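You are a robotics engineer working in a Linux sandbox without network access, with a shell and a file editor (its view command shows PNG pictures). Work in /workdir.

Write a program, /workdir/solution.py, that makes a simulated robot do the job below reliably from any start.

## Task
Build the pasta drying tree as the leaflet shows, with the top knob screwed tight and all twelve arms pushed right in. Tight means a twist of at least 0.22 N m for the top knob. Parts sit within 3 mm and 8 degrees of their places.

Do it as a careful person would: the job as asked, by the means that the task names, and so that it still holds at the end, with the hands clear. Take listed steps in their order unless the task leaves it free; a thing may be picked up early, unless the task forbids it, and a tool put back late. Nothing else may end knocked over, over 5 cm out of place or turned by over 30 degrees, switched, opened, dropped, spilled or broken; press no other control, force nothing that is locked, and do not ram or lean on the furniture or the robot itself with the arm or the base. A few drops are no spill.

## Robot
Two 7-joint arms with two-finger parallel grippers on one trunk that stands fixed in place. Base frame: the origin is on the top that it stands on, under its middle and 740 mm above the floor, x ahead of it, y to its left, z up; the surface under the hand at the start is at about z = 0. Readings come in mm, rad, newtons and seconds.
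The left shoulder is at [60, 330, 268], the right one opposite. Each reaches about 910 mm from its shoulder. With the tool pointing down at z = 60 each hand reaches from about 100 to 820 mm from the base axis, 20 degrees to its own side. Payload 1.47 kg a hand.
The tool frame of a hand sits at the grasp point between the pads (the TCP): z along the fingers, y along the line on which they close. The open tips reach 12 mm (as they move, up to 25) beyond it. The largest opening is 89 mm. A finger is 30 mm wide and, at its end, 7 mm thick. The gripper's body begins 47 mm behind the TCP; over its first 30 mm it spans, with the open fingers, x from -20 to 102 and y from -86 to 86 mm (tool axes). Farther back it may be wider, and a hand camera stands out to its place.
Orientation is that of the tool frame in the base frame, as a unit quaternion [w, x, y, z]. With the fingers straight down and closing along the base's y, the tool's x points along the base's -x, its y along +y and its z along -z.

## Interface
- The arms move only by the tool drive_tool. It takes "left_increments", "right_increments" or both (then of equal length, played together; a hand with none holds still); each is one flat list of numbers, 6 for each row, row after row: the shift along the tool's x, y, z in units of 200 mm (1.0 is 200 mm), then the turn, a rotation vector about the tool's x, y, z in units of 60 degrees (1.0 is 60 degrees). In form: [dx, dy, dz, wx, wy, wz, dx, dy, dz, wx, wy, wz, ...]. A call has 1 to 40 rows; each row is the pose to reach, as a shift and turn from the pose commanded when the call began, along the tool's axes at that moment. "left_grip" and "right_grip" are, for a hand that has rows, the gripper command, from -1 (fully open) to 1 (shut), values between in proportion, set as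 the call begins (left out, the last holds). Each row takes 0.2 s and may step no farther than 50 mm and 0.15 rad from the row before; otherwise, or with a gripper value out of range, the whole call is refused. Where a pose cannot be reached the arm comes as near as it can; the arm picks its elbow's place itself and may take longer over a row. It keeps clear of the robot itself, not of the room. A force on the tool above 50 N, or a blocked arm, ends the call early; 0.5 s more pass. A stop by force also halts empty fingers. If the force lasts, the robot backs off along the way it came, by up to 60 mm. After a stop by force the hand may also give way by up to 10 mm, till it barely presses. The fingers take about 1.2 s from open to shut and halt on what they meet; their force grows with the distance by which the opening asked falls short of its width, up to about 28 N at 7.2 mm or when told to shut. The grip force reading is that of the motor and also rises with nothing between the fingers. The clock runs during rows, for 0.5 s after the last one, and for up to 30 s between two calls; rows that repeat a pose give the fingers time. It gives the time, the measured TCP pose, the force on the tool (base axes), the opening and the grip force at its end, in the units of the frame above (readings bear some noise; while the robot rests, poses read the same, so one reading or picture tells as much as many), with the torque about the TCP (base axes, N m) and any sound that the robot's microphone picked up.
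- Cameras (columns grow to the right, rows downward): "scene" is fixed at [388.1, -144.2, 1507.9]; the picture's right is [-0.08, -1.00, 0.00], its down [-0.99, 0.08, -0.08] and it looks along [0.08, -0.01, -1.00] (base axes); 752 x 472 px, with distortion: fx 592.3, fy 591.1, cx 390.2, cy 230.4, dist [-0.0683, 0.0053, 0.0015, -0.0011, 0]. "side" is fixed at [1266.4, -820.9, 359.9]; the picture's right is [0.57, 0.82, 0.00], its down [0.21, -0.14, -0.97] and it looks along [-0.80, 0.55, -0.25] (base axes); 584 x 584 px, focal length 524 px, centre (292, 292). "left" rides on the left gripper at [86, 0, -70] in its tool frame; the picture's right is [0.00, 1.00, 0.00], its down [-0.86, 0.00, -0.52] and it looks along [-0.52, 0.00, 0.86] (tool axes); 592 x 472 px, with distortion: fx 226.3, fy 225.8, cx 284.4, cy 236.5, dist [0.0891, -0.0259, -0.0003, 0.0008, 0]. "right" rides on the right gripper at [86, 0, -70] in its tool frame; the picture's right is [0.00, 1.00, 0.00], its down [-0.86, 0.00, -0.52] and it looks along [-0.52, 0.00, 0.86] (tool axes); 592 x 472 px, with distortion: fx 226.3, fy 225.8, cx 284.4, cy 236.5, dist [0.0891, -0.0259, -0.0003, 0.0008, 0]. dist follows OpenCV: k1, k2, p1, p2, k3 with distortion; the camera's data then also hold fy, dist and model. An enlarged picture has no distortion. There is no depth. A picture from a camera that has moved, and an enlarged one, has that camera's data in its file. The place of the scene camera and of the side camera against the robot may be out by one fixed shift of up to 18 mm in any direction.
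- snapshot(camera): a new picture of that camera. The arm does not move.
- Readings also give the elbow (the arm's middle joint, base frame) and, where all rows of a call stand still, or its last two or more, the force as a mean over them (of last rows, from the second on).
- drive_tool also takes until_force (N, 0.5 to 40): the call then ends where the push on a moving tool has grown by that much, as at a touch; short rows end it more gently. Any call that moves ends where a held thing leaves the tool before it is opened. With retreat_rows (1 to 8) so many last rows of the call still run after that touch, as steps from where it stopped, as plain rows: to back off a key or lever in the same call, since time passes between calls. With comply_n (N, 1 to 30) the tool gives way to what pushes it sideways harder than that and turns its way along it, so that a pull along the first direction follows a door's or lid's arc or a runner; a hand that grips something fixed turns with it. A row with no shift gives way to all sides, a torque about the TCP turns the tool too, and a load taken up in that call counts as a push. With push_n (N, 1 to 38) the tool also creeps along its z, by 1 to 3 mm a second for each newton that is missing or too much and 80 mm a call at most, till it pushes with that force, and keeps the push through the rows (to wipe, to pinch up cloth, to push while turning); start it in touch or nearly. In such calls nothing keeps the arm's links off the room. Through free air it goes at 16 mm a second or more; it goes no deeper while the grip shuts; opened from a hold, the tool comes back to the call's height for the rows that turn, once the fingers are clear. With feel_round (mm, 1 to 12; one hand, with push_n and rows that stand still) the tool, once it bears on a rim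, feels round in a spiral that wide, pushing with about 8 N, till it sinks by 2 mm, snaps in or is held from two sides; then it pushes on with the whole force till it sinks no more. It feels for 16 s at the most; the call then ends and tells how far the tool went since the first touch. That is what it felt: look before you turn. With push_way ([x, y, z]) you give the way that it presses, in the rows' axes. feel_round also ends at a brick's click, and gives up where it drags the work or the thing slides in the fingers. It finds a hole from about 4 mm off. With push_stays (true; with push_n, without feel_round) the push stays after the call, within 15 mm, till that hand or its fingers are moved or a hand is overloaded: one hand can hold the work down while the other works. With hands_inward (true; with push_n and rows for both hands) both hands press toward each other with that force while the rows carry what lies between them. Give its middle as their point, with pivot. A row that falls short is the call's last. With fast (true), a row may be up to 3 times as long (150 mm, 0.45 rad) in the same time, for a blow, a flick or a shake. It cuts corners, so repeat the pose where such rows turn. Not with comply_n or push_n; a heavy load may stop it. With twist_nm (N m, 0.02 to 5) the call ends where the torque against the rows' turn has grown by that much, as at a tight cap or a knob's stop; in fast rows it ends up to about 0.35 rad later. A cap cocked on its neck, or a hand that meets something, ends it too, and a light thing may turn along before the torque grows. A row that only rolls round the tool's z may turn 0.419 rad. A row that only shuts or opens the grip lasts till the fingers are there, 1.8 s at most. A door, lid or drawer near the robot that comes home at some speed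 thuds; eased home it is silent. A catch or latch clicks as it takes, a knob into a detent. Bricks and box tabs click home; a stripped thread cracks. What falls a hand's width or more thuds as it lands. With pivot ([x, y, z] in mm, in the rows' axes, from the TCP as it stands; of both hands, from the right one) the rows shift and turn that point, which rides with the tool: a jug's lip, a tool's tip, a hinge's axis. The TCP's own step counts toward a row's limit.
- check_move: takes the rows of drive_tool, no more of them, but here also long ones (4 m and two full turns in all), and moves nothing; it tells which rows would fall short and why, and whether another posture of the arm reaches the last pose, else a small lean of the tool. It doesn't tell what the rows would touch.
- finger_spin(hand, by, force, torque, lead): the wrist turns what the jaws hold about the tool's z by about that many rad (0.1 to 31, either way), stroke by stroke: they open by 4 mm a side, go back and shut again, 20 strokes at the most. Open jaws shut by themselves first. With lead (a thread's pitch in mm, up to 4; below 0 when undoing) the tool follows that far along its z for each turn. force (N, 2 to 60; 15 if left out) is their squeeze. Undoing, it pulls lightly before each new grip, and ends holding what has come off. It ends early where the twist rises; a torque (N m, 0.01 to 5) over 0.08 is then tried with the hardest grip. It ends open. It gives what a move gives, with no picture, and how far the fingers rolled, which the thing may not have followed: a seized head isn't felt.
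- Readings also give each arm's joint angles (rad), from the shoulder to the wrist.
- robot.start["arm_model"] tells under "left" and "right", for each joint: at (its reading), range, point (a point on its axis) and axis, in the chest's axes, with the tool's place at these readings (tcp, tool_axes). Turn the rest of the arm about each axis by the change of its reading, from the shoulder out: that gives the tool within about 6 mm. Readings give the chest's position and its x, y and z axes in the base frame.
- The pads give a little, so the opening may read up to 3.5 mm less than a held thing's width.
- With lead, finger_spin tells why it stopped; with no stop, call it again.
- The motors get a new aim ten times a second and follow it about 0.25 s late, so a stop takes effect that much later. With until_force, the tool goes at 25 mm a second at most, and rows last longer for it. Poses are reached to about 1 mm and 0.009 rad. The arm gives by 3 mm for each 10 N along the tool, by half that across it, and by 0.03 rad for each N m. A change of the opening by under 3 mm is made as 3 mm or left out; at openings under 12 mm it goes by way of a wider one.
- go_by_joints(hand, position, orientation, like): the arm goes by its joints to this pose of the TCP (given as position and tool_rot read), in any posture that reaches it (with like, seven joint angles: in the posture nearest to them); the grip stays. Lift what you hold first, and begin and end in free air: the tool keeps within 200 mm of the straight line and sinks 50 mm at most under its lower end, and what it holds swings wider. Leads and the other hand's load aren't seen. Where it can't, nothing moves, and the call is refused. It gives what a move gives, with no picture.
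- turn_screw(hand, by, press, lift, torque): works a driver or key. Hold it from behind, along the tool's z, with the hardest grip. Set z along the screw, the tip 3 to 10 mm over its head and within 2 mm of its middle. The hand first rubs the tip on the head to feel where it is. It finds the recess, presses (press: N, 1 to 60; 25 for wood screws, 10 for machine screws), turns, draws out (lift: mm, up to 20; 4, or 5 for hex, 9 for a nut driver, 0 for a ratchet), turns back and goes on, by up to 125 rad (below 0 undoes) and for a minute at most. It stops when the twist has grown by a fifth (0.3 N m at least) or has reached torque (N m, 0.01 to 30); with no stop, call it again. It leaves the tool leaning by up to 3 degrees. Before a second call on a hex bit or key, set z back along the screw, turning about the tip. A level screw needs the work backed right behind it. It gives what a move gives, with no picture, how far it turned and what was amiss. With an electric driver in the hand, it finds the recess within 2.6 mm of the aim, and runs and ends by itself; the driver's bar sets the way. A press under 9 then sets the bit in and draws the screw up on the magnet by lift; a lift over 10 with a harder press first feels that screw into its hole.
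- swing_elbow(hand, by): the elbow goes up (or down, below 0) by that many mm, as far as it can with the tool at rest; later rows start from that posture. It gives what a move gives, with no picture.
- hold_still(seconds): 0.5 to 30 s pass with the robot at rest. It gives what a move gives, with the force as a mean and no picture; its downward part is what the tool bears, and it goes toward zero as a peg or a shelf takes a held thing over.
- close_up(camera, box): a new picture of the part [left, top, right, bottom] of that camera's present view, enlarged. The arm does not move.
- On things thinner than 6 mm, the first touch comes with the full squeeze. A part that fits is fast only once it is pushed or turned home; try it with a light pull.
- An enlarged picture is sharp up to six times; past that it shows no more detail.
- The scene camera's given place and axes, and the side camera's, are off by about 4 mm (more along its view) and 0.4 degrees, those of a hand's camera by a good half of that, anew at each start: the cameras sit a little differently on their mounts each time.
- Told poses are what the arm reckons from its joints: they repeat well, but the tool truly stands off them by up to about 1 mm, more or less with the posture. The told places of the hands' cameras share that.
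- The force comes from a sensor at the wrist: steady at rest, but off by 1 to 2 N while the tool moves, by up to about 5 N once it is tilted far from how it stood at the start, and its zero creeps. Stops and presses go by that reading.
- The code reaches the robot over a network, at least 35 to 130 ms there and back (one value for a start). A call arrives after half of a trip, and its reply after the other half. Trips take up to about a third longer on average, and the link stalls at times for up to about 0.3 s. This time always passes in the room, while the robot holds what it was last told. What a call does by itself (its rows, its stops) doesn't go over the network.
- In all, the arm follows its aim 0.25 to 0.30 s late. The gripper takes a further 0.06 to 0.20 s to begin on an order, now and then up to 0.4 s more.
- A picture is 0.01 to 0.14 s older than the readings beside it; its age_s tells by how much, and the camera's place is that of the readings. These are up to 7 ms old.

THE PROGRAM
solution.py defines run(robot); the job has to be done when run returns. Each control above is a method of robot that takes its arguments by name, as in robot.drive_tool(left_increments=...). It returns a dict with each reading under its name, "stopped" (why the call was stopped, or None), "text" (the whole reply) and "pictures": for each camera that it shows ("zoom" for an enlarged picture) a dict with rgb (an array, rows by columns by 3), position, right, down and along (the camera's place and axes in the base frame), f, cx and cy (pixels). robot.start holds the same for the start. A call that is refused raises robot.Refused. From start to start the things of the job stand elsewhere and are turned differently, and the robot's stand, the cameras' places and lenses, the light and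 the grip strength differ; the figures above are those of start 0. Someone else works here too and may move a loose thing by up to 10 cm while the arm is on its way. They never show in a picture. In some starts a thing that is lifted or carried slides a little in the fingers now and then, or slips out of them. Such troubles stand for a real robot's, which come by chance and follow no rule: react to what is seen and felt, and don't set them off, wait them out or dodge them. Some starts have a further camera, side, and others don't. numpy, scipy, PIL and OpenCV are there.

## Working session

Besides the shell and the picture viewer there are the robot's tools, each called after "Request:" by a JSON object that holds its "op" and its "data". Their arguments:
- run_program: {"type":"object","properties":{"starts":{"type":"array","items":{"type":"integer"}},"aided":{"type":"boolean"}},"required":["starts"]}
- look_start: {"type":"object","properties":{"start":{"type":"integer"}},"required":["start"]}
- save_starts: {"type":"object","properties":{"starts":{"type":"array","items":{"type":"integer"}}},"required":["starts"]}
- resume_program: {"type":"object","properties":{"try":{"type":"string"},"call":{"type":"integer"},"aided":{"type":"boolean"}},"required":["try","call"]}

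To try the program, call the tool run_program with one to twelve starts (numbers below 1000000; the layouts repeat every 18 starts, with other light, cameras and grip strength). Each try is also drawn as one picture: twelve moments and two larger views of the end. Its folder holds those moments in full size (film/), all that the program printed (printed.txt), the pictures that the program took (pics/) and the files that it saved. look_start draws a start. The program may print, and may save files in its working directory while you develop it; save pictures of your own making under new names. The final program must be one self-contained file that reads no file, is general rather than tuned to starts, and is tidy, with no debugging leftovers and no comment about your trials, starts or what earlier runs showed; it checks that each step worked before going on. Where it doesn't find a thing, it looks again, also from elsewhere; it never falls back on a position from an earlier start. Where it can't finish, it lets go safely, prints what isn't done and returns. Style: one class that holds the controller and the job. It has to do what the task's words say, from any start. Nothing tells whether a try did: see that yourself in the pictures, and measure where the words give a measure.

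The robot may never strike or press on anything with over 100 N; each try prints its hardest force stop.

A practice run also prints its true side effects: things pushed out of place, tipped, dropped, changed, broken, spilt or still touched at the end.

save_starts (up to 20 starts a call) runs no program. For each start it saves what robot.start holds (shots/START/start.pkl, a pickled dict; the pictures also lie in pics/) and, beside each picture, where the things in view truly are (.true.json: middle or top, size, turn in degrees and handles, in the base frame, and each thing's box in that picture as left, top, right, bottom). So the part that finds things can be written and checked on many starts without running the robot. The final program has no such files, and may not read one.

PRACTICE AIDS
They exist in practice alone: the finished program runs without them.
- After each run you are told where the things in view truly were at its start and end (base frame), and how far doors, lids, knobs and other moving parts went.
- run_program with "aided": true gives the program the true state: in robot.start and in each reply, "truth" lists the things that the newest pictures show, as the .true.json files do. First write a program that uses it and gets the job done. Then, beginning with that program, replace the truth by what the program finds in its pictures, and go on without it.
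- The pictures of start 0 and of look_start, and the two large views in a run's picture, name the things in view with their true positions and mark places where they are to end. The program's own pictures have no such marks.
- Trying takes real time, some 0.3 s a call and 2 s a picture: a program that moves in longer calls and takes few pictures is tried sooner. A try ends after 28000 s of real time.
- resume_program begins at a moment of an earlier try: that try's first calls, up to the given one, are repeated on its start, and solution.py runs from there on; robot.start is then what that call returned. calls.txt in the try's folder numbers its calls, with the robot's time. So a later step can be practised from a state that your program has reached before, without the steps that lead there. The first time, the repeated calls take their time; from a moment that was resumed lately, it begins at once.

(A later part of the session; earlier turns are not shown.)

```bash
cd /workdir; cat src/f_job.py
```

```text
    # ----- taking and putting down

    def grips(self, name, T, awkward):
        """Poses of the tool in a loose part's frame; awkward ones serve only to bring the part to a better place."""
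        if name not in RODS:
            return [downward(UP * (GRIPS[name][2] - 12 + 7 * np.sin(lean)), side * 30 * DEG, lean) @ shift(z=-12)
                    for lean in np.array((0, 25, 45) if awkward else (0,)) * DEG for side in range(12)
                    if name != 'foot' or side % 6 in (0, 1, 5)]
        along, above = dict(post=(120, 8), wand=(95, 16), arm=(75, None))[name]
        if awkward:
            spots, leans = ((75, 123, 27), (0, 25, 45, 58)) if name == 'arm' else ((along,), (0, 25, 45))
            tip, radius = fingertip(GRIPS[name][0]), bulk(name)[2]
            return [shift(z=spot) @ turn(y=flip) @ rod_grip(0, tip * np.cos(lean) + 12 * np.sin(lean) - below, lean)
                    for spot in spots for below in [np.clip(put(T, spot * UP)[2] + 1, radius + 1, radius + 3)]
                    for lean in np.array(leans) * DEG for flip in (0, np.pi)]
        if name == 'arm':
            return [flip @ shift(z=-11 * (self.setbacks % 2)) @ ARM_GRIP for flip in (np.eye(4), END_FOR_END)]
        return [rod_grip(along, max(above, 27 - middle(name, T)[2]), lean * DEG) for lean in (40, 30, 50)]

    def best_grip(self, hand, part, awkward, things=None):
        """The cost of the best way in which a hand can take a part, and that grip."""
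        name, T, _ = part
        width, best = GRIPS[name][1], (np.inf, None)
        others = [capsule(*other[:2]) for other in self.loose if other is not part] + [np.r_[[-1e4] * 6, 0]]
        if self.tree is not None:
            others.append(np.r_[put(self.tree, [0 * UP, 20 * UP]).ravel(), bulk('foot')[2]])
        tips = [(x, side * (width / 2 + 5), fingertip(width) - 5) for x in (-9, 0, 9) for side in (1, -1)]
        for i, grip in enumerate(self.grips(name, T, awkward)):
            at = put(T @ grip, tips)
            cost = (np.clip(13 - capsule_gaps(at, np.array(others)).min(), 0, 20) / 3) ** 2
            if awkward:
                cost += 4 * (1 + (T @ grip)[2, 2]) * (1 + 3 * (name in RODS)) + 5 * (name == 'arm' and abs(grip[2, 3] - 75) > 9)
            elif name in ('post', 'wand'):
                cost += 3 * (i > 0)
            if name not in RODS:
                cost += 2 * (self.bare[cells_under(at)] <= 0).mean()
            if cost < best[0]:
                cost += self.effort(hand, [short_of(name, T @ grip, 70), T @ grip], things=things, width=width)
                best = min(best, (cost, grip), key=lambda option: option[0])
        return best

    def hover(self, hand, part, grip):
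        """Brings the open hand over a part and measures that part."""
        name, T, _ = part
        above = short_of(name, T @ grip, 70)
        view = [np.r_[middle(name, T), put(above, CAMERA[:3, 3]), 70]]
        if self.opening(hand) > GRIPS[name][1] + 20:
            self.grip([hand], GRIPS[name][1])
        self.reach(hand, [above, T @ grip], view, width=GRIPS[name][1])
        self.move({hand: above}, width=GRIPS[name][1], rest=2)
        return self.measure(hand, part)

    def straddle(self, hand, name, goal, leeway):
        """Brings the open fingers round a part; tells whether they came near enough to goal. If not, they draw back."""
        self.move({hand: short_of(name, goal, 42)})
        if not self.lower(hand, goal, 5):
            self.rise([hand], 1.5)
        there = np.linalg.norm((self.tool(hand) - goal)[:3, 3]) < leeway
        if not there:
            self.move({hand: short_of(name, goal, 42)}, rest=0)
        return there

    def take(self, hand, part, awkward):
        """Takes the part under the hand, with the grip that is nearest to the hand's pose."""
        name, T, _ = part
        goal = min((T @ grip for grip in self.grips(name, T, awkward)),
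                   key=lambda G: np.linalg.norm(offset(inv(self.tool(hand)) @ short_of(name, G, 70)) * np.repeat([1, 900], 3)))
        if name not in RODS:
            goal = pose(put(goal, 12 * UP), self.tool(hand)[:3, :3]) @ shift(z=-12)
        # A rack's rail beside a stray arm may stop the fingers; then they try farther along it.
        tries = [(goal, 6)]
        if awkward and name == 'arm':
            beside = [shift(*(spot - (inv(T) @ goal)[2, 3]) * T[:3, 2]) @ goal for spot in (107, 43, 130, 20)]
            tries += [(G, 6) for G in beside if self.is_free(hand, [short_of(name, G, 42), G])] + [(goal, 9)]
        there = any(self.straddle(hand, name, *attempt) for attempt in tries)
        if there:
            self.grip([hand], 0, 2)
        self.log('take', hand, name, offset(inv(goal) @ self.tool(hand))[:3], self.opening(hand))  #D
        self.forget(part)
        if not there or abs(self.opening(hand) - GRIPS[name][0]) > 3.5:
            self.grip([hand], GRIPS[name][1])
            self.move({hand: short_of(name, goal, 80)})
            self.suspect(middle(name, T), 130)
            self.phantoms.append((name, middle(name, T)))
            raise RuntimeError(f'the {hand} hand did not get hold of the {name}')
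        if name == 'arm' and T[:3, 2] @ goal[:3, 0] > 0:
            T = T @ END_FOR_END
        hold, self.source[hand], self.passing[hand] = inv(self.tool(hand)) @ T, T, awkward and name != 'foot'
        centre = (0, 0, np.clip(inv(hold)[2, 3], 0, length(name)))
        self.held[hand] = name, shift(y=-put(hold, centre)[1]) @ hold
        if name not in RODS:
            self.bare[distance_from(part, MAP) < 20] = 2
        elif name == 'arm' and not self.racked(T):
            self.bare = np.where(distance_from(part, MAP) < 28, self.bare.clip(0), self.bare)
        if name != 'foot':
            self.rise([hand], 12, 6)
            self.move({hand: short_of(name, self.tool(hand), 70)}, rest=0)
            self.still_holds(hand)

    def let_go(self, hand, back=0., up=75.):
        """Opens the fingers and takes them clear: back along themselves, then up."""
        self.grip([hand], GRIPS[self.held[hand][0]][1], 1)
        self.held[hand] = None
        if back:
            self.move({hand: self.tool(hand) @ shift(z=-back)}, 15, 0)
        self.rise([hand], up, 15)

    def put_away(self, hand, user, avoid=None):
        """Lays the held part where the hand named user can take it well: an arm into a rack, if one has room."""
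        def way(T):
            return [shift(z=80) @ T @ inv(hold), T @ inv(hold)]

        name, hold = self.held[hand]
        options = [(0, T) for T in self.handy_places(HANDS if self.detours else {hand, user}, name, avoid)] + [(15, self.source[hand])]
        between_rails = name == 'arm' and abs(put(inv(hold), 18 * UP)[2] - 75) < 28
        for slot in self.slots * bool(between_rails):
            cost = self.best_grip(user, (name, slot, 0), False)[0] + self.crowding(middle(name, slot)) - 16 - 8 * len(self.detours)
            options += [(cost, slot), (cost, slot @ END_FOR_END)]
        place = min(options, key=lambda option: option[0] + self.effort(hand, way(option[1])))[1]
        self.log('put_away', hand, user, name, middle(name, place))  #D
        self.reach(hand, way(place))
        self.check_hold(hand)
        goal = place @ inv(self.held[hand][1])
        self.move({hand: shift(z=30) @ goal})
        self.lower(hand, shift(z=-1.5) @ goal, 3)
        self.let_go(hand)
        self.note(name, place, 2.)
        self.detours = self.detours + [hand] if self.slots and not self.racked(place) else []
        self.slots = [T for T in self.slots if np.linalg.norm(middle('arm', T) - middle(name, place)) > 15]

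    def crowding(self, places):
        """How much the tree, once it has its arms, is in the way of a hand at some places."""
        return 0. if self.tree is None else np.maximum(0, 300 - np.linalg.norm((places - self.tree[:3, 3])[..., :2], axis=-1)) / 10

    def inland(self, points):
        """How far some points lie from the table's edge."""
        return ndimage.distance_transform_edt(hull(self.table))[cells_under(points)] * MAP_CELL

    def free_room(self, ignore=()):
        """For each cell of the map, the radius of the bare table around it, if some parts were gone."""
        bare, taken = self.bare > 0, np.zeros(MAP_SHAPE[:2], bool)
        for part in self.loose:
            gaps = distance_from(part, MAP)
            if any(part is gone for gone in ignore):
                bare |= gaps < 28
            else:
                taken |= gaps < 4
        if self.tree is not None:
            taken |= np.linalg.norm(MAP - self.tree[:3, 3] * (1, 1, 0), axis=2) < 110
        bare = ndimage.median_filter(bare & ~taken, 3) & ndimage.binary_erosion(self.table, iterations=2)
        return ndimage.distance_transform_edt(bare) * MAP_CELL

    def handy_places(self, hands, name, avoid):
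        """Some poses on the bare table for a part, well within the reach of some hands."""
        free = self.free_room() > (38 if name in RODS else 52)
        if avoid is not None:
            free &= np.linalg.norm(MAP - avoid, axis=2) > (200 if name in RODS else 140)
        spots, places = MAP[free], []
        cost = np.max([np.abs(np.linalg.norm((spots - SHOULDER[hand])[:, :2], axis=1) - 420) for hand in hands], 0)
        cost += np.maximum(0, 200 - spots[:, 0]) + self.crowding(spots) * (20 if name in RODS else 5)
        cost += 3 * np.maximum(0, 150 - self.inland(spots)) * (name in RODS)
        for at in spots[np.argsort(cost + 80 * self.random.random(len(cost)))]:
            for angle in np.arange(6) * 60 * DEG + self.random.random():
                T = (level(at + bulk(name)[2] * UP, heading(angle)) @ shift(z=-length(name) / 2) if name in RODS
                     else shift(*at) @ turn(z=angle))
                places += [T] * bool(free[cells_under(put(T, np.linspace(0, length(name), 9)[:, None] * UP))].all())
            if len(places) >= 24:
                break
        return places

    def holder(self, name):
        return next((hand for hand in HANDS if self.held[hand] and self.held[hand][0] == name), None)

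    def best_take(self, part, awkward, later=None):
        """Cost, hand and grip of the best way to take a part; later tells each hand's cost of what follows."""
        options = [(cost + (later[hand] if later else 0), hand, grip) for hand in HANDS if not self.held[hand]
                   for cost, grip in [self.best_grip(hand, part, awkward)]]
        self.log('  takes', part[0], awkward, later, [(h, round(c, 1)) for c, h, _ in options])  #D
        return min(options, key=lambda option: option[0], default=(np.inf, None, None))

    def pick_up(self, part, awkward, later=None):
        """Takes a part with the hand that suits it best, and returns that hand."""
        cost, hand, grip = self.best_take(part, awkward, later)
        if cost == np.inf:
            self.forget(part)
            self.suspect(middle(*part[:2]), 130)
            raise RuntimeError(f'the {part[0]} is out of reach')
        self.take(hand, self.hover(hand, part, grip), awkward)
        return hand

    # ----- the foot and the trunk

    def movable(self):
        """The parts that may be laid elsewhere to make room for the foot: those that lie in no rack or cradle."""
        return [part for part in self.loose if part[0] not in RODS or part[0] == 'arm' and part[2] == 2 and not self.racked(part[1])]

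    def rack_cost(self, site):
        """How hard it is for the hands to get at a few places in the racks, once the whole tree stands at a site."""
        arms, things = [part for part in self.loose if part[0] == 'arm' and self.racked(part[1])], envelope(shift(*site), 2)
        costs = [sorted([self.best_grip(hand, part, False, things)[0] for part in arms] + [12] * 3)[:3] for hand in HANDS]
        return (np.clip(costs, 3, 12) - 3).mean()

    def choose_site(self, foot):
        """A place for the tree at which the hands can face each other, away from the shoulders and the rods."""
        def apart(point):
            return np.linalg.norm((places - point)[:, :2], axis=1)

        def beyond(value, scale):
            return (np.maximum(0, value) / scale) ** 2

        here, room = foot[1][:3, 3] * (1, 1, 0), self.free_room(self.movable())
        places, room = np.vstack([here, MAP[room > 72]]), np.r_[99, room[room > 72]]
        obstacles = sum(distance_from(part, places) < 105 if any(part is other for other in self.movable())
                        else beyond(97 - distance_from(part, places), 2) for part in self.loose if part is not foot and part[2] > .5)
        toil = ((apart(here) > 0) * (2.5 + apart(here) / 400 + obstacles + beyond(97 - room, 6))
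                + sum(beyond(335 - apart(SHOULDER[hand]), 18) for hand in HANDS)
                + sum(np.maximum(0, 240 - apart(middle(name, T))) / {'arm': 120, 'wand': 80}.get(name, np.inf)
                      for name, T, _ in self.loose))
        x, y = places[:, 0], np.abs(places[:, 1])
        guess = toil + beyond(330 - x, 70) + beyond(x - 480, 60) + beyond(y - 230, 70)
        rated = []
        for i in np.argsort(guess):
            if len(rated) < 12 and all(np.linalg.norm(places[i] - place) > 35 for _, place in rated):
                rated.append((1.5 * (self.facing_costs(places[i]).min() + self.rack_cost(places[i])) + toil[i], places[i]))
                self.log('site', places[i], rated[-1][0], toil[i], room[i])  #D
                if min(cost for cost, _ in rated) < guess[i] + 1:
                    break
        cost, site = min(rated, key=lambda option: option[0])
        if cost > 18 and self.setbacks < 2:
            self.suspect((300, 0, 0), 300)
            self.glance(self.unseen * self.table * (self.bare <= 0))
            raise RuntimeError('no good place for the tree is known')
        return site

    def place_foot(self):
        """Leaves the foot where it is or, if the tree could not be built there, clears a better place or brings it there."""
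        if not self.holder('foot'):
            foot = self.find('foot')
            self.site = self.choose_site(foot)
            if np.linalg.norm(self.site[:2] - foot[1][:2, 3]) < 1:
                self.forget(foot)
                self.tree = foot[1]
                return
            obstacles = [part for part in self.movable() if part is not foot and distance_from(part, self.site[None]) < 105]
            for part in obstacles:
                hand = self.pick_up(part, True)
                self.put_away(hand, hand, self.site)
            if obstacles:
                self.glance(np.float32(np.linalg.norm(MAP - self.site, axis=2) < 100))
                return
            later = {hand: min(self.effort(hand, [downward(self.site + z * UP, side) for z in (110, 45)]) for side in range(6))
                     for hand in HANDS}
            self.pick_up(self.find('foot'), True, later)
        hand = self.holder('foot')
        self.carry_foot(hand)
        T = self.tool(hand) @ self.held[hand][1]
        self.let_go(hand)
        foot = self.measure(hand, ('foot', shift(*T[:2, 3]) @ turn(z=bearing(T[:3, 0])), 1))
        if np.linalg.norm(foot[1][:3, 3] - self.site) > 15:
            raise RuntimeError('the foot did not get to its place')
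        self.forget(foot)
        self.tree = foot[1]

    def carry_foot(self, hand):
        """Carries the heavy foot to the site, upright and low over the table, and sets it down."""
        def carried(spin):
            return [shift(*place + height * UP) @ turn(z=angle) @ shift(*-here) @ self.tool(hand)
                    for place, angle in zip(way, np.linspace(0, spin, len(way)))]

        def leeway(spin):
            Q, least = self.joints(hand)[None], 1.
            for T in carried(spin)[2::3]:
                Q, there = follow(hand, Q, T)
                least = min(least, joint_room(Q).min() if there[0] else -1, Q[0, 3] - .4)
            return min(least, .5) - abs(spin) / 20

        here = (self.tool(hand) @ self.held[hand][1])[:3, 3] * (1, 1, 0)
        posts = np.array([(0, 0, 0, 0, 0, 0, 55)] + [np.r_[np.tile(SHOULDER[h] * (1, 1, 0), 2), 64] for h in HANDS])
        ways = [np.vstack([np.linspace(here, via, 12, False), np.linspace(via, self.site, 24)])
                for via in [(2 * here + self.site) / 3] + [here + 150 * heading(k * 15 * DEG) for k in range(24)]]
        way = max(ways, key=lambda way: min(capsule_gaps(way[3:], posts).min(), 110)
                  - np.linalg.norm(np.diff(way, axis=0), axis=1).sum() / 100)
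        height = 8 if (self.free_room()[cells_under(way)] > 80).all() else 50
        rows = carried(max(np.arange(-120, 121, 30) * DEG, key=leeway))
        self.make_way(OTHER[hand], np.array([np.r_[place, place + 400 * UP, 130] for place in way[::5]]))
        self.rise([hand], height, 5)
        for first in range(0, 36, 9):
            self.still_holds(hand)
            if not self.drive({hand: rows[first:first + 9]}):
                break
        self.still_holds(hand)
        self.lower(hand, shift(z=-height - 3) @ self.tool(hand), 14)

    def gather(self):
        """Lays the parts nearer that the tree would keep the hands from, and stray arms that could roll off the table."""
        def exposed(name, T, _):
            return name == 'arm' and not self.racked(T) and self.inland(put(T, [0 * UP, 150 * UP])).min() < 75

        def shut_out(part):
            things = envelope(self.tree, 2 * (part[0] == 'arm' and not self.crowding(middle(*part[:2]))))
            return not any(self.best_grip(hand, part, awkward, things)[0] < 16 for hand in HANDS for awkward in (False, True))

        for part in list(self.loose):
            if self.setbacks < 3 and part[2] > .6 and (exposed(*part) or shut_out(part)) and self.best_take(part, True)[0] < np.inf:
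                hand = self.pick_up(part, True)
                self.put_away(hand, hand)
        self.gathered = True

    def seatings(self, name, hold):
        """For each turn in which a part fits: that turn, and the tool's poses on the way there."""
        entry = 44 if name in RODS else 294
        heights = np.array([entry + (60 if name in RODS else 65), entry + 30, SEATS[name][2, 3] + 6 * (name == 'cherry')])
        count = 6 if name in ('post', 'cherry', 'walnut') else 12
        for spin in np.arange(count) * 2 * np.pi / count:
            poses = [self.tree @ shift(SEATS[name][0, 3], 0, z) @ turn(z=spin) @ inv(hold) for z in heights]
            after = [shift(z=-55)] * (name in RODS) + [turn(z=roll) for roll in (1.2, 0, -1.2)] * (name == 'knob')
            yield spin, poses + [poses[-1] @ T for T in after]

    def best_seating(self, hand, name, hold):
        """Cost, turn and tool poses of the best way to fit a part; the wand's fingers have to pass the post."""
        options = [(self.effort(hand, poses, load=(name, hold), things=self.standing()[int(name not in RODS):])
                    + 6 * max(0, .3 + poses[-1][:3, 2] @ self.tree[:3, 0]) * (name == 'wand'), spin, poses)
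                   for spin, poses in self.seatings(name, hold)]
        return min(options, key=lambda option: option[0])

    def over_tree(self):
        """The space that a hand needs over the tree, as capsules."""
        return [np.r_[put(self.tree, [300 * UP, 500 * UP]).ravel(), 125]]

    def mount_part(self, name):
        """Puts one of the trunk's parts in its place. The knob stays in the fingers."""
        later = {hand: self.best_seating(hand, name, inv(self.grips(name, shift(z=22), False)[0]))[0] for hand in HANDS}
        user = min(HANDS, key=later.get)
        if not self.holder(name):
            part = self.find(name)
            if self.best_take(part, False, later)[0] > self.best_take(part, True)[0] + later[user] + 6:
                self.put_away(self.pick_up(part, True), user)
            self.pick_up(self.find(name), False, later)
        hand = self.holder(name)
        hold = self.held[hand][1]
        _, spin, poses = self.best_seating(hand, name, hold)
        entry = shift(SEATS[name][0, 3], 0, 44 if name in RODS else 294)
        view = [np.r_[put(self.tree @ entry, (0, 0, 0)), put(poses[0], CAMERA[:3, 3]), 50]] + self.over_tree()
        self.passing[hand] = self.setbacks % 2 == 1
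        self.reach(hand, poses, view, things=self.standing()[int(name not in RODS):])
        if name == 'knob':
            self.screw(hand, self.free_roll(hand, -1))
            spin = bearing((inv(self.tree) @ self.tool(hand) @ hold)[:3, 0])
        aim, beyond = self.aim_part(hand, entry, spin)
        if not any(self.slide_in(hand, shift(*aside * beyond) @ aim) for aside in (0, 2.3, -2.3, 4.6, -4.6)):
            self.rise([hand], 60, 15)
            raise RuntimeError(f'the {name} does not go in')
        self.passing[hand] = False
        if name in RODS:
            self.drop_rod(hand)
        elif name != 'knob':
            self.let_go(hand, up=365 - self.tool(hand)[2, 3])
        self.fitted.append(name)

    def aim_part(self, hand, entry, spin):
        """Holds a part over its place. Returns its pose as it enters, and the way in which the camera is least sure."""
        name, hold = self.held[hand]
        frame = self.tree @ entry
        self.go({hand: frame @ shift(z=14 if name in RODS else 65) @ turn(z=spin) @ inv(hold)}, 15)
        if name == 'post':
            shapes, shown, sigma = [(SHAPES['foot'], inv(entry))], (26, -26, 4), [6, 6, .5, 1e-4, 1e-4, .08]
        elif name == 'wand':
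            shapes, shown, sigma = [(CUP, shift(z=-26))], (20, -26, 4), [4, 4, .5, 1e-4, 1e-4, 1e-4]
        else:
            shapes, shown, sigma = [(self.stack(185), inv(entry))], (30, -75, 4), [4, 4, .5, .01, .01, .05]
        picture = self.check_hold(hand, put(frame, np.vstack([rim(shown[0], False, 8)[0] + z * UP for z in shown[1:]])))
        frame = self.locate(hand, picture, shapes, frame, sigma)[0]
        if name != 'wand':
            self.tree = frame @ inv(entry)
            self.tree[2, 3] = 0
        return frame @ turn(z=spin), unit((frame - picture['eye'])[:3, 3] * (1, 1, 0))

    def slide_in(self, hand, frame):
        """Lowers the held part from the pose at which it enters; tells whether it went in. If not, it is lifted again."""
        name, hold = self.held[hand]
        self.move({hand: frame @ shift(z=10) @ inv(hold)}, 15, 0)
        self.move({hand: frame @ shift(z=4) @ inv(hold)}, 4)
        self.tare([hand])
        seat = SEATS[name][2, 3] - (44 if name in RODS else 294) + {'cherry': 6, 'knob': 7.5}.get(name, 0)
        frames, holds = {hand: frame}, {hand: hold}
        for _ in range(4):
            careful = (0, 100) if name in RODS + ('knob',) else (-seat - 16, 100)
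            self.lower(hand, frames[hand] @ shift(z=seat - 2 * (name != 'cherry')) @ inv(hold), 5, careful)
            self.still_holds(hand)
            height = (inv(frame) @ self.tool(hand) @ hold)[2, 3]
            self.log('seat', name, height, height - seat, self.force(hand))  #D
            if name == 'knob':
                return self.start_thread(hand)
            if height < (-7 if name == 'post' else seat + 2.5):
                return True
            if not self.wriggle(frames, holds, height - 2.5):
                break
        self.rise([hand], 6 - self.press(frames, holds, 0)[0][0], 5)
        return False

    def wriggle(self, frames, holds, floor):
        """Turns a part that is stuck to and fro under a light push; tells whether it sank to floor."""
        hand, = frames
        twists = [side * (base + step) for base in range(0, 6 + 12 * min(self.setbacks, 2), 6)
                  for side in (1, -1) for step in (3, 6)]
        for change in np.diff([0] + twists) * DEG:
            if self.press(frames, holds, 6, floor)[0][0] < floor:
                return True
            turned = frames[hand] @ turn(z=change)
            self.move({hand: turned @ inv(frames[hand]) @ self.tool(hand)})
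            frames[hand] = turned
        return self.press(frames, holds, 6, floor)[0][0] < floor

    def drop_rod(self, hand):
        """Lets the post or the wand, which a firm grip may jam, slide home by its weight, and makes sure that it did."""
        name, gripping = self.held[hand][0], self.tool(hand)
        seat = self.tree @ SEATS[name]
        self.grip([hand], GRIPS[name][0] + 6, 2)
        self.let_go(hand, 55, 40)
        picture = self.picture(hand, put(seat, [(x, y, z) for x in (-20, 20) for y in (-20, 20) for z in (15, .9 * length(name))]))
        x, share = fit(lambda x: [(SHAPES[name], seat @ nudge(x), picture)], [2, 2, 8, .02, .02, .05])
        self.log('stands', name, x[:3], np.degrees(x[3:]), share)  #D
        self.draw(picture, [(SHAPES[name], seat @ nudge(x))])  #D
        if share[0] < .4:
            self.suspect(self.tree[:3, 3], 250)
            raise RuntimeError(f'the {name} does not stand')
        if name == 'post' and x[2] > 4:
            self.move({hand: gripping @ shift(z=-40)})
            self.move({hand: gripping}, 10)
            self.grip([hand], 0, 1)
            self.held[hand] = name, inv(self.tool(hand)) @ seat @ nudge(x)
            self.rise([hand], 60, 8)
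            raise RuntimeError('the post is stuck')

    def free_roll(self, hand, side):
        """How far the tool can roll to one side, with the arm, which swings along, clear of everything."""
        things, other = self.standing(), self.as_capsules(OTHER[hand], self.joints(OTHER[hand]))
        Q, angle = self.joints(hand)[None], 0.
        least = min(10, self.clearance(hand, Q, things, other, 0, True)[0] - 5)
        while side * (Q[0] * MIRROR[hand])[6] < 2.2 and abs(angle) < 6:
            Q, there = follow(hand, Q, self.tool(hand) @ turn(z=angle + side * .15))
            if not there[0] or joint_room(Q).min() < .1 or self.clearance(hand, Q, things, other, 0, True)[0] < least:
                break
            angle += side * .15
        return angle

    def screw(self, hand, angle, lead=0., rest=0, **options):
        """Turns the tool clockwise about the tree's axis and lowers it along a thread; tells whether it got there."""
        angles = np.linspace(0, -angle, int(abs(angle) / .14) + 2)[1:]
        rows = [self.tree @ shift(z=lead * a / (2 * np.pi)) @ turn(z=a) @ inv(self.tree) @ self.tool(hand) for a in angles]
        return self.drive({hand: rows + rows[-1:] * rest}, **options)

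    def bear_down(self, hand, force):
        """Pushes what the hand holds straight down with a force."""
        self.press({hand: shift(*self.tool(hand)[:3, 3])}, {hand: pose(R=self.tool(hand)[:3, :3].T)}, force)

    def start_thread(self, hand):
        """Gives the knob a first turn, and tells by a light pull whether its thread has caught."""
        self.bear_down(hand, 4)
        self.screw(hand, self.free_roll(hand, 1), PITCH, twist_nm=.15)
        self.bear_down(hand, 0)
        self.move({hand: shift(z=3) @ self.tool(hand)}, 3, 3)
        caught = (self.force(hand) - self.zero[hand])[2] < -.9
        self.log('thread', self.force(hand) - self.zero[hand], self.tool(hand)[:3, 3], self.joints(hand))  #D
        self.rise([hand], -3 if caught else 6, 3)
        if not caught:
            self.screw(hand, self.free_roll(hand, -1), twist_nm=.15)
        return caught

    def screw_knob(self):
        """Turns the knob down in strokes till it is tight. Bearing down on it keeps the foot from turning along."""
        def twist():
            return self.now[hand + '_torque'][2] - free

        hand = self.holder('knob')
        if not hand:
            self.fitted.remove('knob')
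            raise RuntimeError('the knob is gone')
        for _ in range(40):
            self.grip([hand], 48)
            T, back = self.tool(hand), self.free_roll(hand, -1)
            centred = downward(np.r_[self.tree[:2, 3], T[2, 3]], bearing(T[:3, 0]))
            self.move({hand: centred}, rest=0)
            self.drive({hand: [self.tool(hand) @ turn(z=a) for a in np.linspace(0, back, int(abs(back) / .4) + 2)[1:]]})
            self.tare([hand])
            free = self.now[hand + '_torque'][2]
            self.grip([hand], 0, 1)
            self.still_holds(hand)
            ran = self.screw(hand, self.free_roll(hand, 1), PITCH, twist_nm=.12)
            self.log('stroke', self.tool(hand)[:3, 3], self.joints(hand), self.force(hand), round(twist(), 3), self.opening(hand), ran)  #D
            if not ran:
                self.bear_down(hand, 8)
                twists = []
                while len(twists) < 20 and max(twists, default=0) < .3:
                    self.screw(hand, .03, rest=2)
                    twists.append(twist())
                self.log('twists', np.array(twists), self.force(hand), self.tool(hand)[:3, 3])  #D
                if max(twists) > .26:
                    self.tight = True
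                    self.let_go(hand, up=60)
                    return
        raise RuntimeError('the knob does not get tight')
```

```bash
cd /workdir; cat src/g_arms.py src/h_main.py
```

```text
    # ----- the arms

    def racked(self, T):
        """Tells whether an arm lies in a rack, rather than on the table or the foot."""
        return middle('arm', T)[2] > 19 and abs(T[2, 2]) < 2.5 * DEG and self.crowding(middle('arm', T)) < 20

    def choose_arm(self, hand):
        """The taker, the arm, the grip and its awkwardness for the next arm that a hand is to get, or None.

        Each hand uses the arms on its own side, and first those that the tree will overhang."""
        def farness(part):
            return np.subtract(*(np.linalg.norm(middle(*part[:2]) - SHOULDER[h]) for h in (hand, OTHER[hand])))

        share = sum(hole not in self.arms or hole + 6 not in self.arms for hole in range(6))
        least, choice = np.inf, None
        for rank, part in enumerate(sorted((part for part in self.loose if part[0] == 'arm'), key=farness)):
            stray = not self.racked(part[1])
            urgency = self.crowding(middle(*part[:2])) * (3 if stray and self.slots and part[2] > .6 else 1)
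            for taker, awkward in product(HANDS, (False, True)[stray:]):
                toil = (rank / 4 + 25 * (rank >= share) + 20 * max(0, .8 - part[2]) - urgency + 8 * (taker != hand)
                        + 99 * bool(self.held[taker]) + (12 if self.slots else 40) * (awkward or taker != hand)
                        + 120 * awkward * (self.detours[-2:] == [taker] * 2))
                if toil < least:
                    cost, grip = self.best_grip(taker, part, awkward)
                    if cost + toil < least:
                        least, choice = cost + toil, (taker, part, grip, awkward)
        self.log('choose_arm', hand, least, (choice[0], middle(*choice[1][:2]), choice[3]) if choice else [(middle(*p[:2]).round(), p[2]) for p in self.loose])  #D
        return choice

    def fetch_arm(self, hand):
        """Takes an arm out of a rack. One that lies elsewhere or out of this hand's reach is first brought to a rack."""
        for _ in range(7):
            choice = self.choose_arm(hand)
            if choice is None:
                self.forget(*(part for part in self.loose if part[0] == 'arm'))
                self.suspect(self.tree[:3, 3], 500)
                break
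            taker, guess, grip, awkward = choice
            if self.held[taker]:
                self.put_away(taker, hand)
                continue
            part = self.hover(taker, guess, grip)
            if self.racked(part[1]) == self.racked(guess[1]):
                self.take(taker, part, awkward)
                if awkward or taker != hand:
                    self.put_away(taker, hand)
                if self.racked(part[1]):
                    self.slots.append(level(middle(*part[:2]) * (1, 1, 0) + 22 * UP, part[1][:3, 2] * (1, 1, 0)) @ shift(z=-75))
                if self.held[hand]:
                    return
        raise RuntimeError(f'the {hand} hand did not get an arm')

    def plan_pair(self, tree, hole, samples=90):
        """The cost and the postures for both hands to fill a pair of holes."""
        things = envelope(tree, 2 - hole % 2)
        stages = [shift(0, up, out) @ ARM_GRIP for up, out in ((70, 45), (0, HOME), (28, 105))] + [shift(z=HOME) @ END_PUSH]
        found = []
        for hand, end in pair(hole).items():
            poses = [tree @ hole_frame(end) @ T for T in stages]
            cost, ways = self.distinct(hand, *self.postures(hand, poses, things, samples=samples, width=24), 14, .02)
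            if not len(cost):
                return np.inf, None
            centres, radii = (part[..., 7:len(ARM_BALLS), :] for part in np.split(
                np.array([[self.as_capsules(hand, q)[:, 3:] for q in way] for way in ways]), [3], axis=3))
            found.append((cost, ways, centres, radii[0, 0, :, 0]))
        (cost_l, ways_l, centres_l, radii_l), (cost_r, ways_r, centres_r, radii_r) = found
        apart = np.linalg.norm(centres_l[:, None, :, :, None] - centres_r[None, :, :, None], axis=-1)
        gap = (apart - radii_l[:, None] - radii_r).min((2, 3, 4))
        cost = np.where(gap > 25, np.maximum(cost_l[:, None], cost_r) + (np.maximum(0, 60 - gap) / 18) ** 2, np.inf)
        i, j = np.unravel_index(np.argmin(cost), cost.shape)
        return cost[i, j], {'left': ways_l[i], 'right': ways_r[j]}

    def facing_costs(self, site):
        """The cost of filling a pair of holes at a site, for each of the facings; it counts their neighbours in."""
        costs = np.minimum([self.plan_pair(shift(*site) @ turn(z=facing), 0, 45)[0] for facing in FACINGS], 30)
        return .8 * costs + .2 * ndimage.maximum_filter1d(costs, 3, mode='constant', cval=30)

    def open_holes(self):
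        """The holes of the pairs that are not done: those of the lower hub as long as it has any."""
        holes = [hole for hole in range(12) if not all(self.arms.get(end) for end in pair(hole).values())]
        return [hole for hole in holes if hole % 2] or holes

    def choose_pair(self):
        """The right hand's hole of the pair to be filled next. Turns the tree if no pair is handy."""
        def ease(hole, angle=0.):
            return np.interp(wrap(bearing(self.tree[:3, 0]) + angle + hole * 30 * DEG), FACINGS, self.ease, 30, 30)

        if self.ease is None or self.setbacks > 1:
            self.ease = self.facing_costs(self.tree[:3, 3])
            self.log('ease', self.ease.round(1))  #D
        holes = self.open_holes()
        holes = [hole for hole in holes if any(end in self.arms for end in pair(hole).values())] or holes
        for _ in range(2):
            if min(map(ease, holes)) > self.ease.min() + 1:
                for hand in (hand for hand in HANDS if self.held[hand]):
                    self.put_away(hand, hand)
                self.turn_tree(min(np.arange(-90, 91, 5) * DEG, key=lambda angle: min(ease(hole, angle) for hole in holes) + abs(angle) / 3))
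        best = min(holes, key=ease)
        self.log('pair', best, round(np.degrees(wrap(bearing(self.tree[:3, 0]) + best * 30 * DEG))), ease(best))  #D
        for hand, end in pair(best).items():
            if self.held[hand] and end in self.arms:
                self.put_away(hand, hand)
        return best

    def locate_hub(self, hand, picture, hole):
        """The tree's frame as a picture of a hole's hub shows it, and how sure that is."""
        hub, holes = shift(z=hole_frame(hole)[2, 3]), range(hole % 2, 12, 2)
        shapes = [(self.stack(hub[2, 3] - 20, [h for h in holes if h not in self.arms]), inv(hub))]
        shapes += [(SHAPES['arm'], inv(hub) @ hole_frame(h) @ shift(z=HOME)) for h in self.arms if self.arms[h]]
        frame, share = self.locate(hand, picture, shapes, self.tree @ hub, [4, 4, .5, .01, .01, .07])
        return frame @ inv(hub), share

    def locate_hole(self, hand, picture, tree, hole):
        """The frame of a hole, from its hub alone: the arms, which have some play, only hide parts of it."""
        hub = shift(z=hole_frame(hole)[2, 3])
        rods = np.array([capsule('arm', tree @ hole_frame(h) @ shift(z=HOME + 12)) for h in self.arms]).reshape(-1, 7)
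        shape = self.stack(hub[2, 3] - 20, [h for h in range(hole % 2, 12, 2) if h not in self.arms])
        picture = dict(picture, blockers=np.vstack([picture['blockers'], beads(rods + [0, 0, 0, 0, 0, 0, 2])]))
        frame = self.locate(hand, picture, [(shape, inv(hub))], tree @ hub, [1.5, 1.5, .5, .01, .01, .05])[0]
        return frame @ inv(hub) @ hole_frame(hole)

    def around_hole(self, hole, out):
        """Points that frame a hub and the line out of one of its holes."""
        return put(self.tree @ hole_frame(hole), [(x, y, z) for x in (-36, 36) for y in (-16, 16) for z in (-25, out)])

    def face_pair(self, hole):
        """Brings the hands to two opposite holes, with the empty ones open."""
        cost, ways = self.plan_pair(self.tree, hole)
        self.log('face', hole, cost)  #D
        if cost == np.inf or not any(self.enter(hand, ways[hand]) and self.travel(OTHER[hand], ways[OTHER[hand]][0])
                                     for hand in HANDS):
            raise RuntimeError('the hands found no way to the tree')
        empty = [hand for hand in HANDS if not self.held[hand]]
        if empty:
            self.grip(empty, 38)

    def aim_pair(self, hole):
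        """The frames of two opposite holes, as each hand's camera shows them. An empty hand takes hold of the arm there."""
        def viewpoint(hand, end):
            """A held arm is seen best beside the trunk, on the side away from the wand."""
            aside = np.copysign(35, -hole_frame(end)[0, 0])
            return self.tree @ hole_frame(end) @ (shift(aside, 35, 45) if self.held[hand] else shift(0, 45, 30)) @ ARM_GRIP

        for _ in range(3):
            self.go({hand: viewpoint(hand, end) for hand, end in pair(hole).items()}, 15)
            pictures = {hand: self.check_hold(hand, self.around_hole(end, 60)) if self.held[hand]
                        else self.picture(hand, self.around_hole(end, 190)) for hand, end in pair(hole).items()}
            sights = {hand: self.locate_hub(hand, pictures[hand], end) for hand, end in pair(hole).items()}
            if self.settle(sights):
                break
        frames = {hand: self.locate_hole(hand, pictures[hand], sights[hand][0], end) if self.held[hand]
                  else sights[hand][0] @ hole_frame(end) for hand, end in pair(hole).items()}
        self.go({hand: frames[hand] @ (shift(z=45) @ inv(self.held[hand][1]) if self.held[hand] else shift(0, 25, HOME) @ ARM_GRIP)
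                 for hand in HANDS}, 15)
        for hand, end in pair(hole).items():
            if not self.held[hand]:
                self.steady_arm(hand, end, frames[hand])
        return frames

    def steady_arm(self, hand, hole, frame):
        """Takes hold of the arm that sticks in a hole, and lifts it level."""
        self.go({hand: frame @ shift(0, 0 if self.arms[hole] else -6, HOME) @ ARM_GRIP}, 5, until_force=5)
        self.tare([hand])
        self.grip([hand], 0, 1)
        if abs(self.opening(hand) - GRIPS['arm'][0]) > 4:
            self.grip([hand], 38)
            self.rise(HANDS, 75, 15)
            self.miss_arm(hole)
        self.move({hand: frame @ shift(z=HOME) @ ARM_GRIP}, 3)

    def miss_arm(self, hole):
        """Notes that an arm has fallen from a hole, and ends the step."""
        del self.arms[hole]
        self.suspect(put(self.tree @ hole_frame(hole), 90 * UP), 200)
        raise RuntimeError('an arm is missing from its hole')

    def settle(self, sights):
        """Takes the mean of the tree's frames that the cameras tell, if they agree, else the surer one; tells which."""
        (worse, _), (better, _) = sorted(sights.values(), key=lambda sight: sight[1])
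        apart = offset(inv(better) @ worse)
        agree = np.linalg.norm(apart[:3]) < 5 and abs(apart[5]) < 4 * DEG
        self.tree = better @ nudge(agree * apart / 2)
        self.tree[2, 3] = 0
        return agree

    def turn_tree(self, angle):
        """Turns the tree where it stands, by its upper hub, with the fingers over two empty holes."""
        def look():
            self.tree = self.locate_hub(hand, self.picture(hand, put(self.tree, rim(100, False, 8)[0] + 260 * UP)), 0)[0]
            self.tree[2, 3] = 0

        slack, (width, wide, height) = np.copysign(WIND_UP, angle), GRIPS['walnut']
        stages = [shift(z=80)] + [turn(z=a) for a in np.linspace(0, angle + slack, 4)]
        grips = [downward(put(SEATS['walnut'], height * UP), (hole + 3) * 30 * DEG) for hole in range(0, 12, 2)
                 if not any(end in self.arms for end in pair(hole).values())]
        options = dict(things=self.standing()[:0], width=wide)
        cost, hand, grip = min(((self.effort(hand, [self.tree @ T @ grip for T in stages], **options), hand, grip)
                                for hand in HANDS for grip in grips), key=lambda option: option[0], default=(np.inf,) * 3)
        self.log('turn', np.degrees(angle), hand, cost)  #D
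        if cost == np.inf:
            return
        sweep = [np.r_[put(self.tree, [240 * UP, 255 * UP]).ravel(), 170]]
        self.reach(hand, [self.tree @ T @ grip for T in stages], self.over_tree() + sweep, **options)
        self.move({hand: self.tree @ stages[0] @ grip}, width=wide, rest=2)
        look()
        self.move({hand: self.tree @ shift(z=50) @ grip})
        if self.lower(hand, self.tree @ grip, 5):
            self.grip([hand], 0, 1)
        start, gripped = self.tool(hand), abs(self.opening(hand) - width) < 3.5
        if gripped:
            self.screw(hand, -angle - slack, rest=2)
            self.log('  torque', self.now[hand + '_torque'], self.force(hand))  #D
            self.screw(hand, slack, rest=1)
            self.log('  torque', self.now[hand + '_torque'], self.force(hand))  #D
            self.tree = self.tree @ turn(z=offset(self.tool(hand) @ inv(start))[5])
        self.grip([hand], wide, 1)
        self.rise([hand], 80, 15)
        look()
        if not gripped:
            raise RuntimeError(f'the {hand} hand did not get hold of the hub')

    def start_pair(self, hole):
        """Sticks the held arms into two opposite holes and presses them as far as the fingers' friction allows.

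        The hub floats between the two hands, so only the sum of their distances from it tells whether a tip went in."""
        frames = self.aim_pair(hole)
        holds = {hand: inv(self.tool(hand)) @ frames[hand] @ shift(z=HOME) for hand in HANDS}
        loose = [hand for hand in HANDS if self.held[hand]]
        apart, taps, entries = RIM + (RIM if len(loose) == 2 else HOME), list(TAPS), 0
        while loose and taps:
            across, up = taps.pop(0)
            holds.update({hand: self.held[hand][1] @ turn(x=-up / 200) @ shift(-across, -up) for hand in loose})
            self.go({hand: frames[hand] @ shift(z=RIM + 4 if hand in loose else min(apart - RIM, 24)) @ inv(holds[hand])
                     for hand in HANDS}, 6)
            self.tare(loose)
            felt = dict(frames)
            reached = self.press(felt, holds, 10, apart - 5)[0].sum()
            self.log('tap', across, up, loose, apart, reached)  #D
            if reached > apart - 3.2 and taps:
                apart = max(apart, reached)
                self.press(felt, holds, 0)
                continue
            reached = self.press(felt, holds, 5, 2 * HOME - 4)[0].sum()
            pressed = self.press(felt, holds, 18, reached - 8)[0].sum()
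            both_in = bool(reached < RIM + HOME - 3.5)
            entries += both_in
            pulls = self.press(felt, holds, -3)[1] if entries < 3 else (-3, -3)
            caught = [hand for hand, pull in zip(HANDS, pulls) if hand in loose and pull < -1.2]
            for hand in caught:
                self.held[hand], self.arms[pair(hole)[hand]], frames[hand] = None, False, felt[hand]
                loose.remove(hand)
            self.log('entered', loose, reached, pressed, pulls)  #D
            apart = 2 * RIM if len(loose) == 2 else pressed + .8 + (RIM - HOME) * both_in
            taps = [(across, up)] * both_in + taps
            if not caught and pressed < reached - 4:  # an arm slides in the fingers
                break
        if loose:
            self.move({hand: frames[hand] @ shift(z=48 if hand in loose else min(apart - RIM, 24)) @ inv(holds[hand])
                       for hand in HANDS}, 6)
        else:
            self.press(frames, holds, 30, 2 * HOME - 2)
            self.press(frames, holds, 0)
        if len(loose) < 2:
            self.grip([hand for hand in HANDS if hand not in loose], 38, 1)
        if loose:
            self.rise(HANDS, 75, 15)
            self.passing.update(dict.fromkeys(loose, self.setbacks % 2 == 1))
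            raise RuntimeError('an arm did not go into its hole')

    def inspect_pair(self, hole):
        """Measures two opposite arms from two places each. Returns the holes' frames and the arms' poses."""
        def placed(x):
            return frames[hand] @ shift(z=26) @ turn(x=x[1] + .02, y=x[2]) @ shift(z=x[0] - 11)

        pictures, sights, frames, poses = {hand: [] for hand in HANDS}, {}, {}, {}
        for up, out in ((28, 28), (28, 105)):
            self.go({hand: self.tree @ hole_frame(end) @ shift(0, up, out) @ ARM_GRIP for hand, end in pair(hole).items()}, 20)
            for hand, end in pair(hole).items():
                pictures[hand].append(self.picture(hand, self.around_hole(end, 185)))
        for hand, end in pair(hole).items():
            sights[hand] = self.locate_hub(hand, pictures[hand][0], end)
            frames[hand] = sights[hand][0] @ hole_frame(end)
            x, share = fit(lambda x: [(shape, T, picture) for picture in pictures[hand] for shape, T in (
                (SHAPES['arm'], placed(x)), (self.stack(200), sights[hand][0]))], [5, .045, .03])
            poses[hand] = placed(np.r_[np.clip(x[0], -2, 10), x[1:]])
            self.log('inspect', hand, offset(inv(frames[hand]) @ poses[hand])[2:5] * (1, 57.3, 57.3), share)  #D
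            for picture in pictures[hand]:  #D
                self.draw(picture, [(SHAPES['arm'], poses[hand])])  #D
            if share[::2].mean() < .45:
                self.rise(HANDS, 45)
                self.miss_arm(end)
        self.settle(sights)
        return frames, poses

    def push_pair(self, frames, poses):
        """Pushes two opposite arms by their outer ends, lifting them level first; tells whether they feel right in."""
        holds = dict.fromkeys(HANDS, inv(END_PUSH))
        self.go({hand: poses[hand] @ shift(0, 4, 28) @ END_PUSH for hand in HANDS}, 15, width=0)
        self.go({hand: poses[hand] @ shift(z=4) @ END_PUSH for hand in HANDS}, 8)
        self.tare(HANDS)
        self.press(poses, holds, 4, -12)
        self.move({hand: frames[hand] @ shift(z=(inv(frames[hand]) @ self.tool(hand) @ holds[hand])[2, 3]) @ END_PUSH
                   for hand in HANDS}, 3)
        for force in (37, 45):
            radii, pushes = self.press(frames, holds, force, 2 * HOME - 8)
            self.log('pressed', radii, radii.sum(), pushes)  #D
            if radii.sum() < 2 * HOME - 2:
                break
        self.press(frames, holds, 0)
        self.move({hand: frames[hand] @ shift(0, 5, 40) @ END_PUSH for hand in HANDS}, 10, 0)
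        self.move({hand: frames[hand] @ shift(0, 40, 95) @ ARM_GRIP for hand in HANDS}, 15, 0, width=38)
        return pushes.min() > 33 and abs(radii.sum() - 2 * HOME + 3.5) < 2.3

    def fit_pair(self):
        """Fills two opposite holes at once, so that the two pushes cancel and the tree stays standing."""
        if not self.search(['arm'], 1) and self.lacking('arm', 1) > 10 - len(self.arms):
            self.search(['arm'], 8)
        hole = self.choose_pair()
        for hand, end in list(pair(hole).items()) * 2:
            if end not in self.arms and not self.held[hand]:
                self.fetch_arm(hand)
        if not all(self.held[hand] or end in self.arms for hand, end in pair(hole).items()):
            raise RuntimeError('the hands did not get an arm each')
        self.face_pair(hole)
        if any(self.held.values()):
            self.start_pair(hole)
        for pushes in range(3):
            frames, poses = self.inspect_pair(hole)
            home = pushes and all((inv(frames[hand]) @ poses[hand])[2, 3] < HOME + 1.4 for hand in HANDS)
            home = home or (pushes < 2 and self.push_pair(frames, poses))
            if home:
                break
        self.rise(HANDS, 45)
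        if not home:
            raise RuntimeError('two arms are not right in')
        self.arms.update(dict.fromkeys(pair(hole).values(), True))

    # ----- the whole job

    def prepare(self):
        """Raises the hands, measures their cameras, maps the room and looks for the parts."""
        if self.room is None:
            goals = {}
            for hand in HANDS:
                out = (self.tool(hand)[:3, 3] - SHOULDER[hand]) * (1, 1, 0)
                goals[hand] = pose(SHOULDER[hand] * (1, 1, 0) + unit(out) * min(np.linalg.norm(out), 560)
                                   + (430 + 30 * self.setbacks) * UP, self.tool(hand)[:3, :3])
            self.move(goals, 35, width=90)
            for hand in HANDS:
                self.calibrate(hand)
            for hand in HANDS:
                self.chart(hand, min((self.tool(hand) @ shift(y=y) for y in (90, -90)),
                                     key=lambda T: np.linalg.norm(T[:3, 3] - SHOULDER[hand])))
        self.search(LOOKS, 10, .6)
        self.log('loose', sorted((name, middle(name, T).round().tolist(), round(c, 2)) for name, T, c in self.loose))  #D
        self.ready = True

    def steps_left(self):
        """What remains to be done, in the leaflet's order: words and action for each step."""
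        steps = [('look for the parts', self.prepare)] * (not self.ready)
        steps += [('stand the foot', self.place_foot)] * (self.tree is None)
        steps += [('bring far parts nearer', self.gather)] * (not self.gathered)
        steps += [(f'fit the {name}', partial(self.mount_part, name)) for name in SEATS if name not in self.fitted]
        steps += [('screw the knob tight', self.screw_knob)] * (not self.tight)
        loose = sum(not self.arms.get(hole) for hole in range(12))
        return steps + [(f'push in {loose} arms', self.fit_pair)] * bool(loose)

    def build(self):
        """Works through the steps. One that fails is tried again, several times."""
        for _ in range(70):
            if not self.steps_left() or self.setbacks > 8:
                break
            words, step = self.steps_left()[0]
            self.checkpoint(words)  #D
            try:
                for hand in (hand for hand in HANDS if self.held[hand] and self.passing[hand]):
                    self.put_away(hand, hand)
                step()
                self.setbacks, self.dead_ends = 0, []
            except (RuntimeError, self.robot.Refused) as trouble:
                print(f'Could not {words}: {trouble}')
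                self.setbacks += 1
        self.finish()
        if self.steps_left():
            print('Not done:', '; '.join(words for words, _ in self.steps_left()))
        else:
            print('The tree is built.')

    def finish(self):
        """Puts down what the hands still hold and takes them clear."""
        for hand in HANDS:
            for _ in range(3):
                try:
                    if self.held[hand] and self.held[hand][0] in self.fitted + ['foot']:
                        self.let_go(hand)
                    elif self.held[hand]:
                        self.put_away(hand, hand)
                    if self.tree is not None:
                        self.make_way(hand, np.array([np.r_[self.tree[:3, 3], put(self.tree, 200 * UP), 170]]))
                    break
                except (RuntimeError, self.robot.Refused) as trouble:
                    print(f'Could not clear the {hand} hand: {trouble}')


def run(robot):
    TreeBuilder(robot).build()
```

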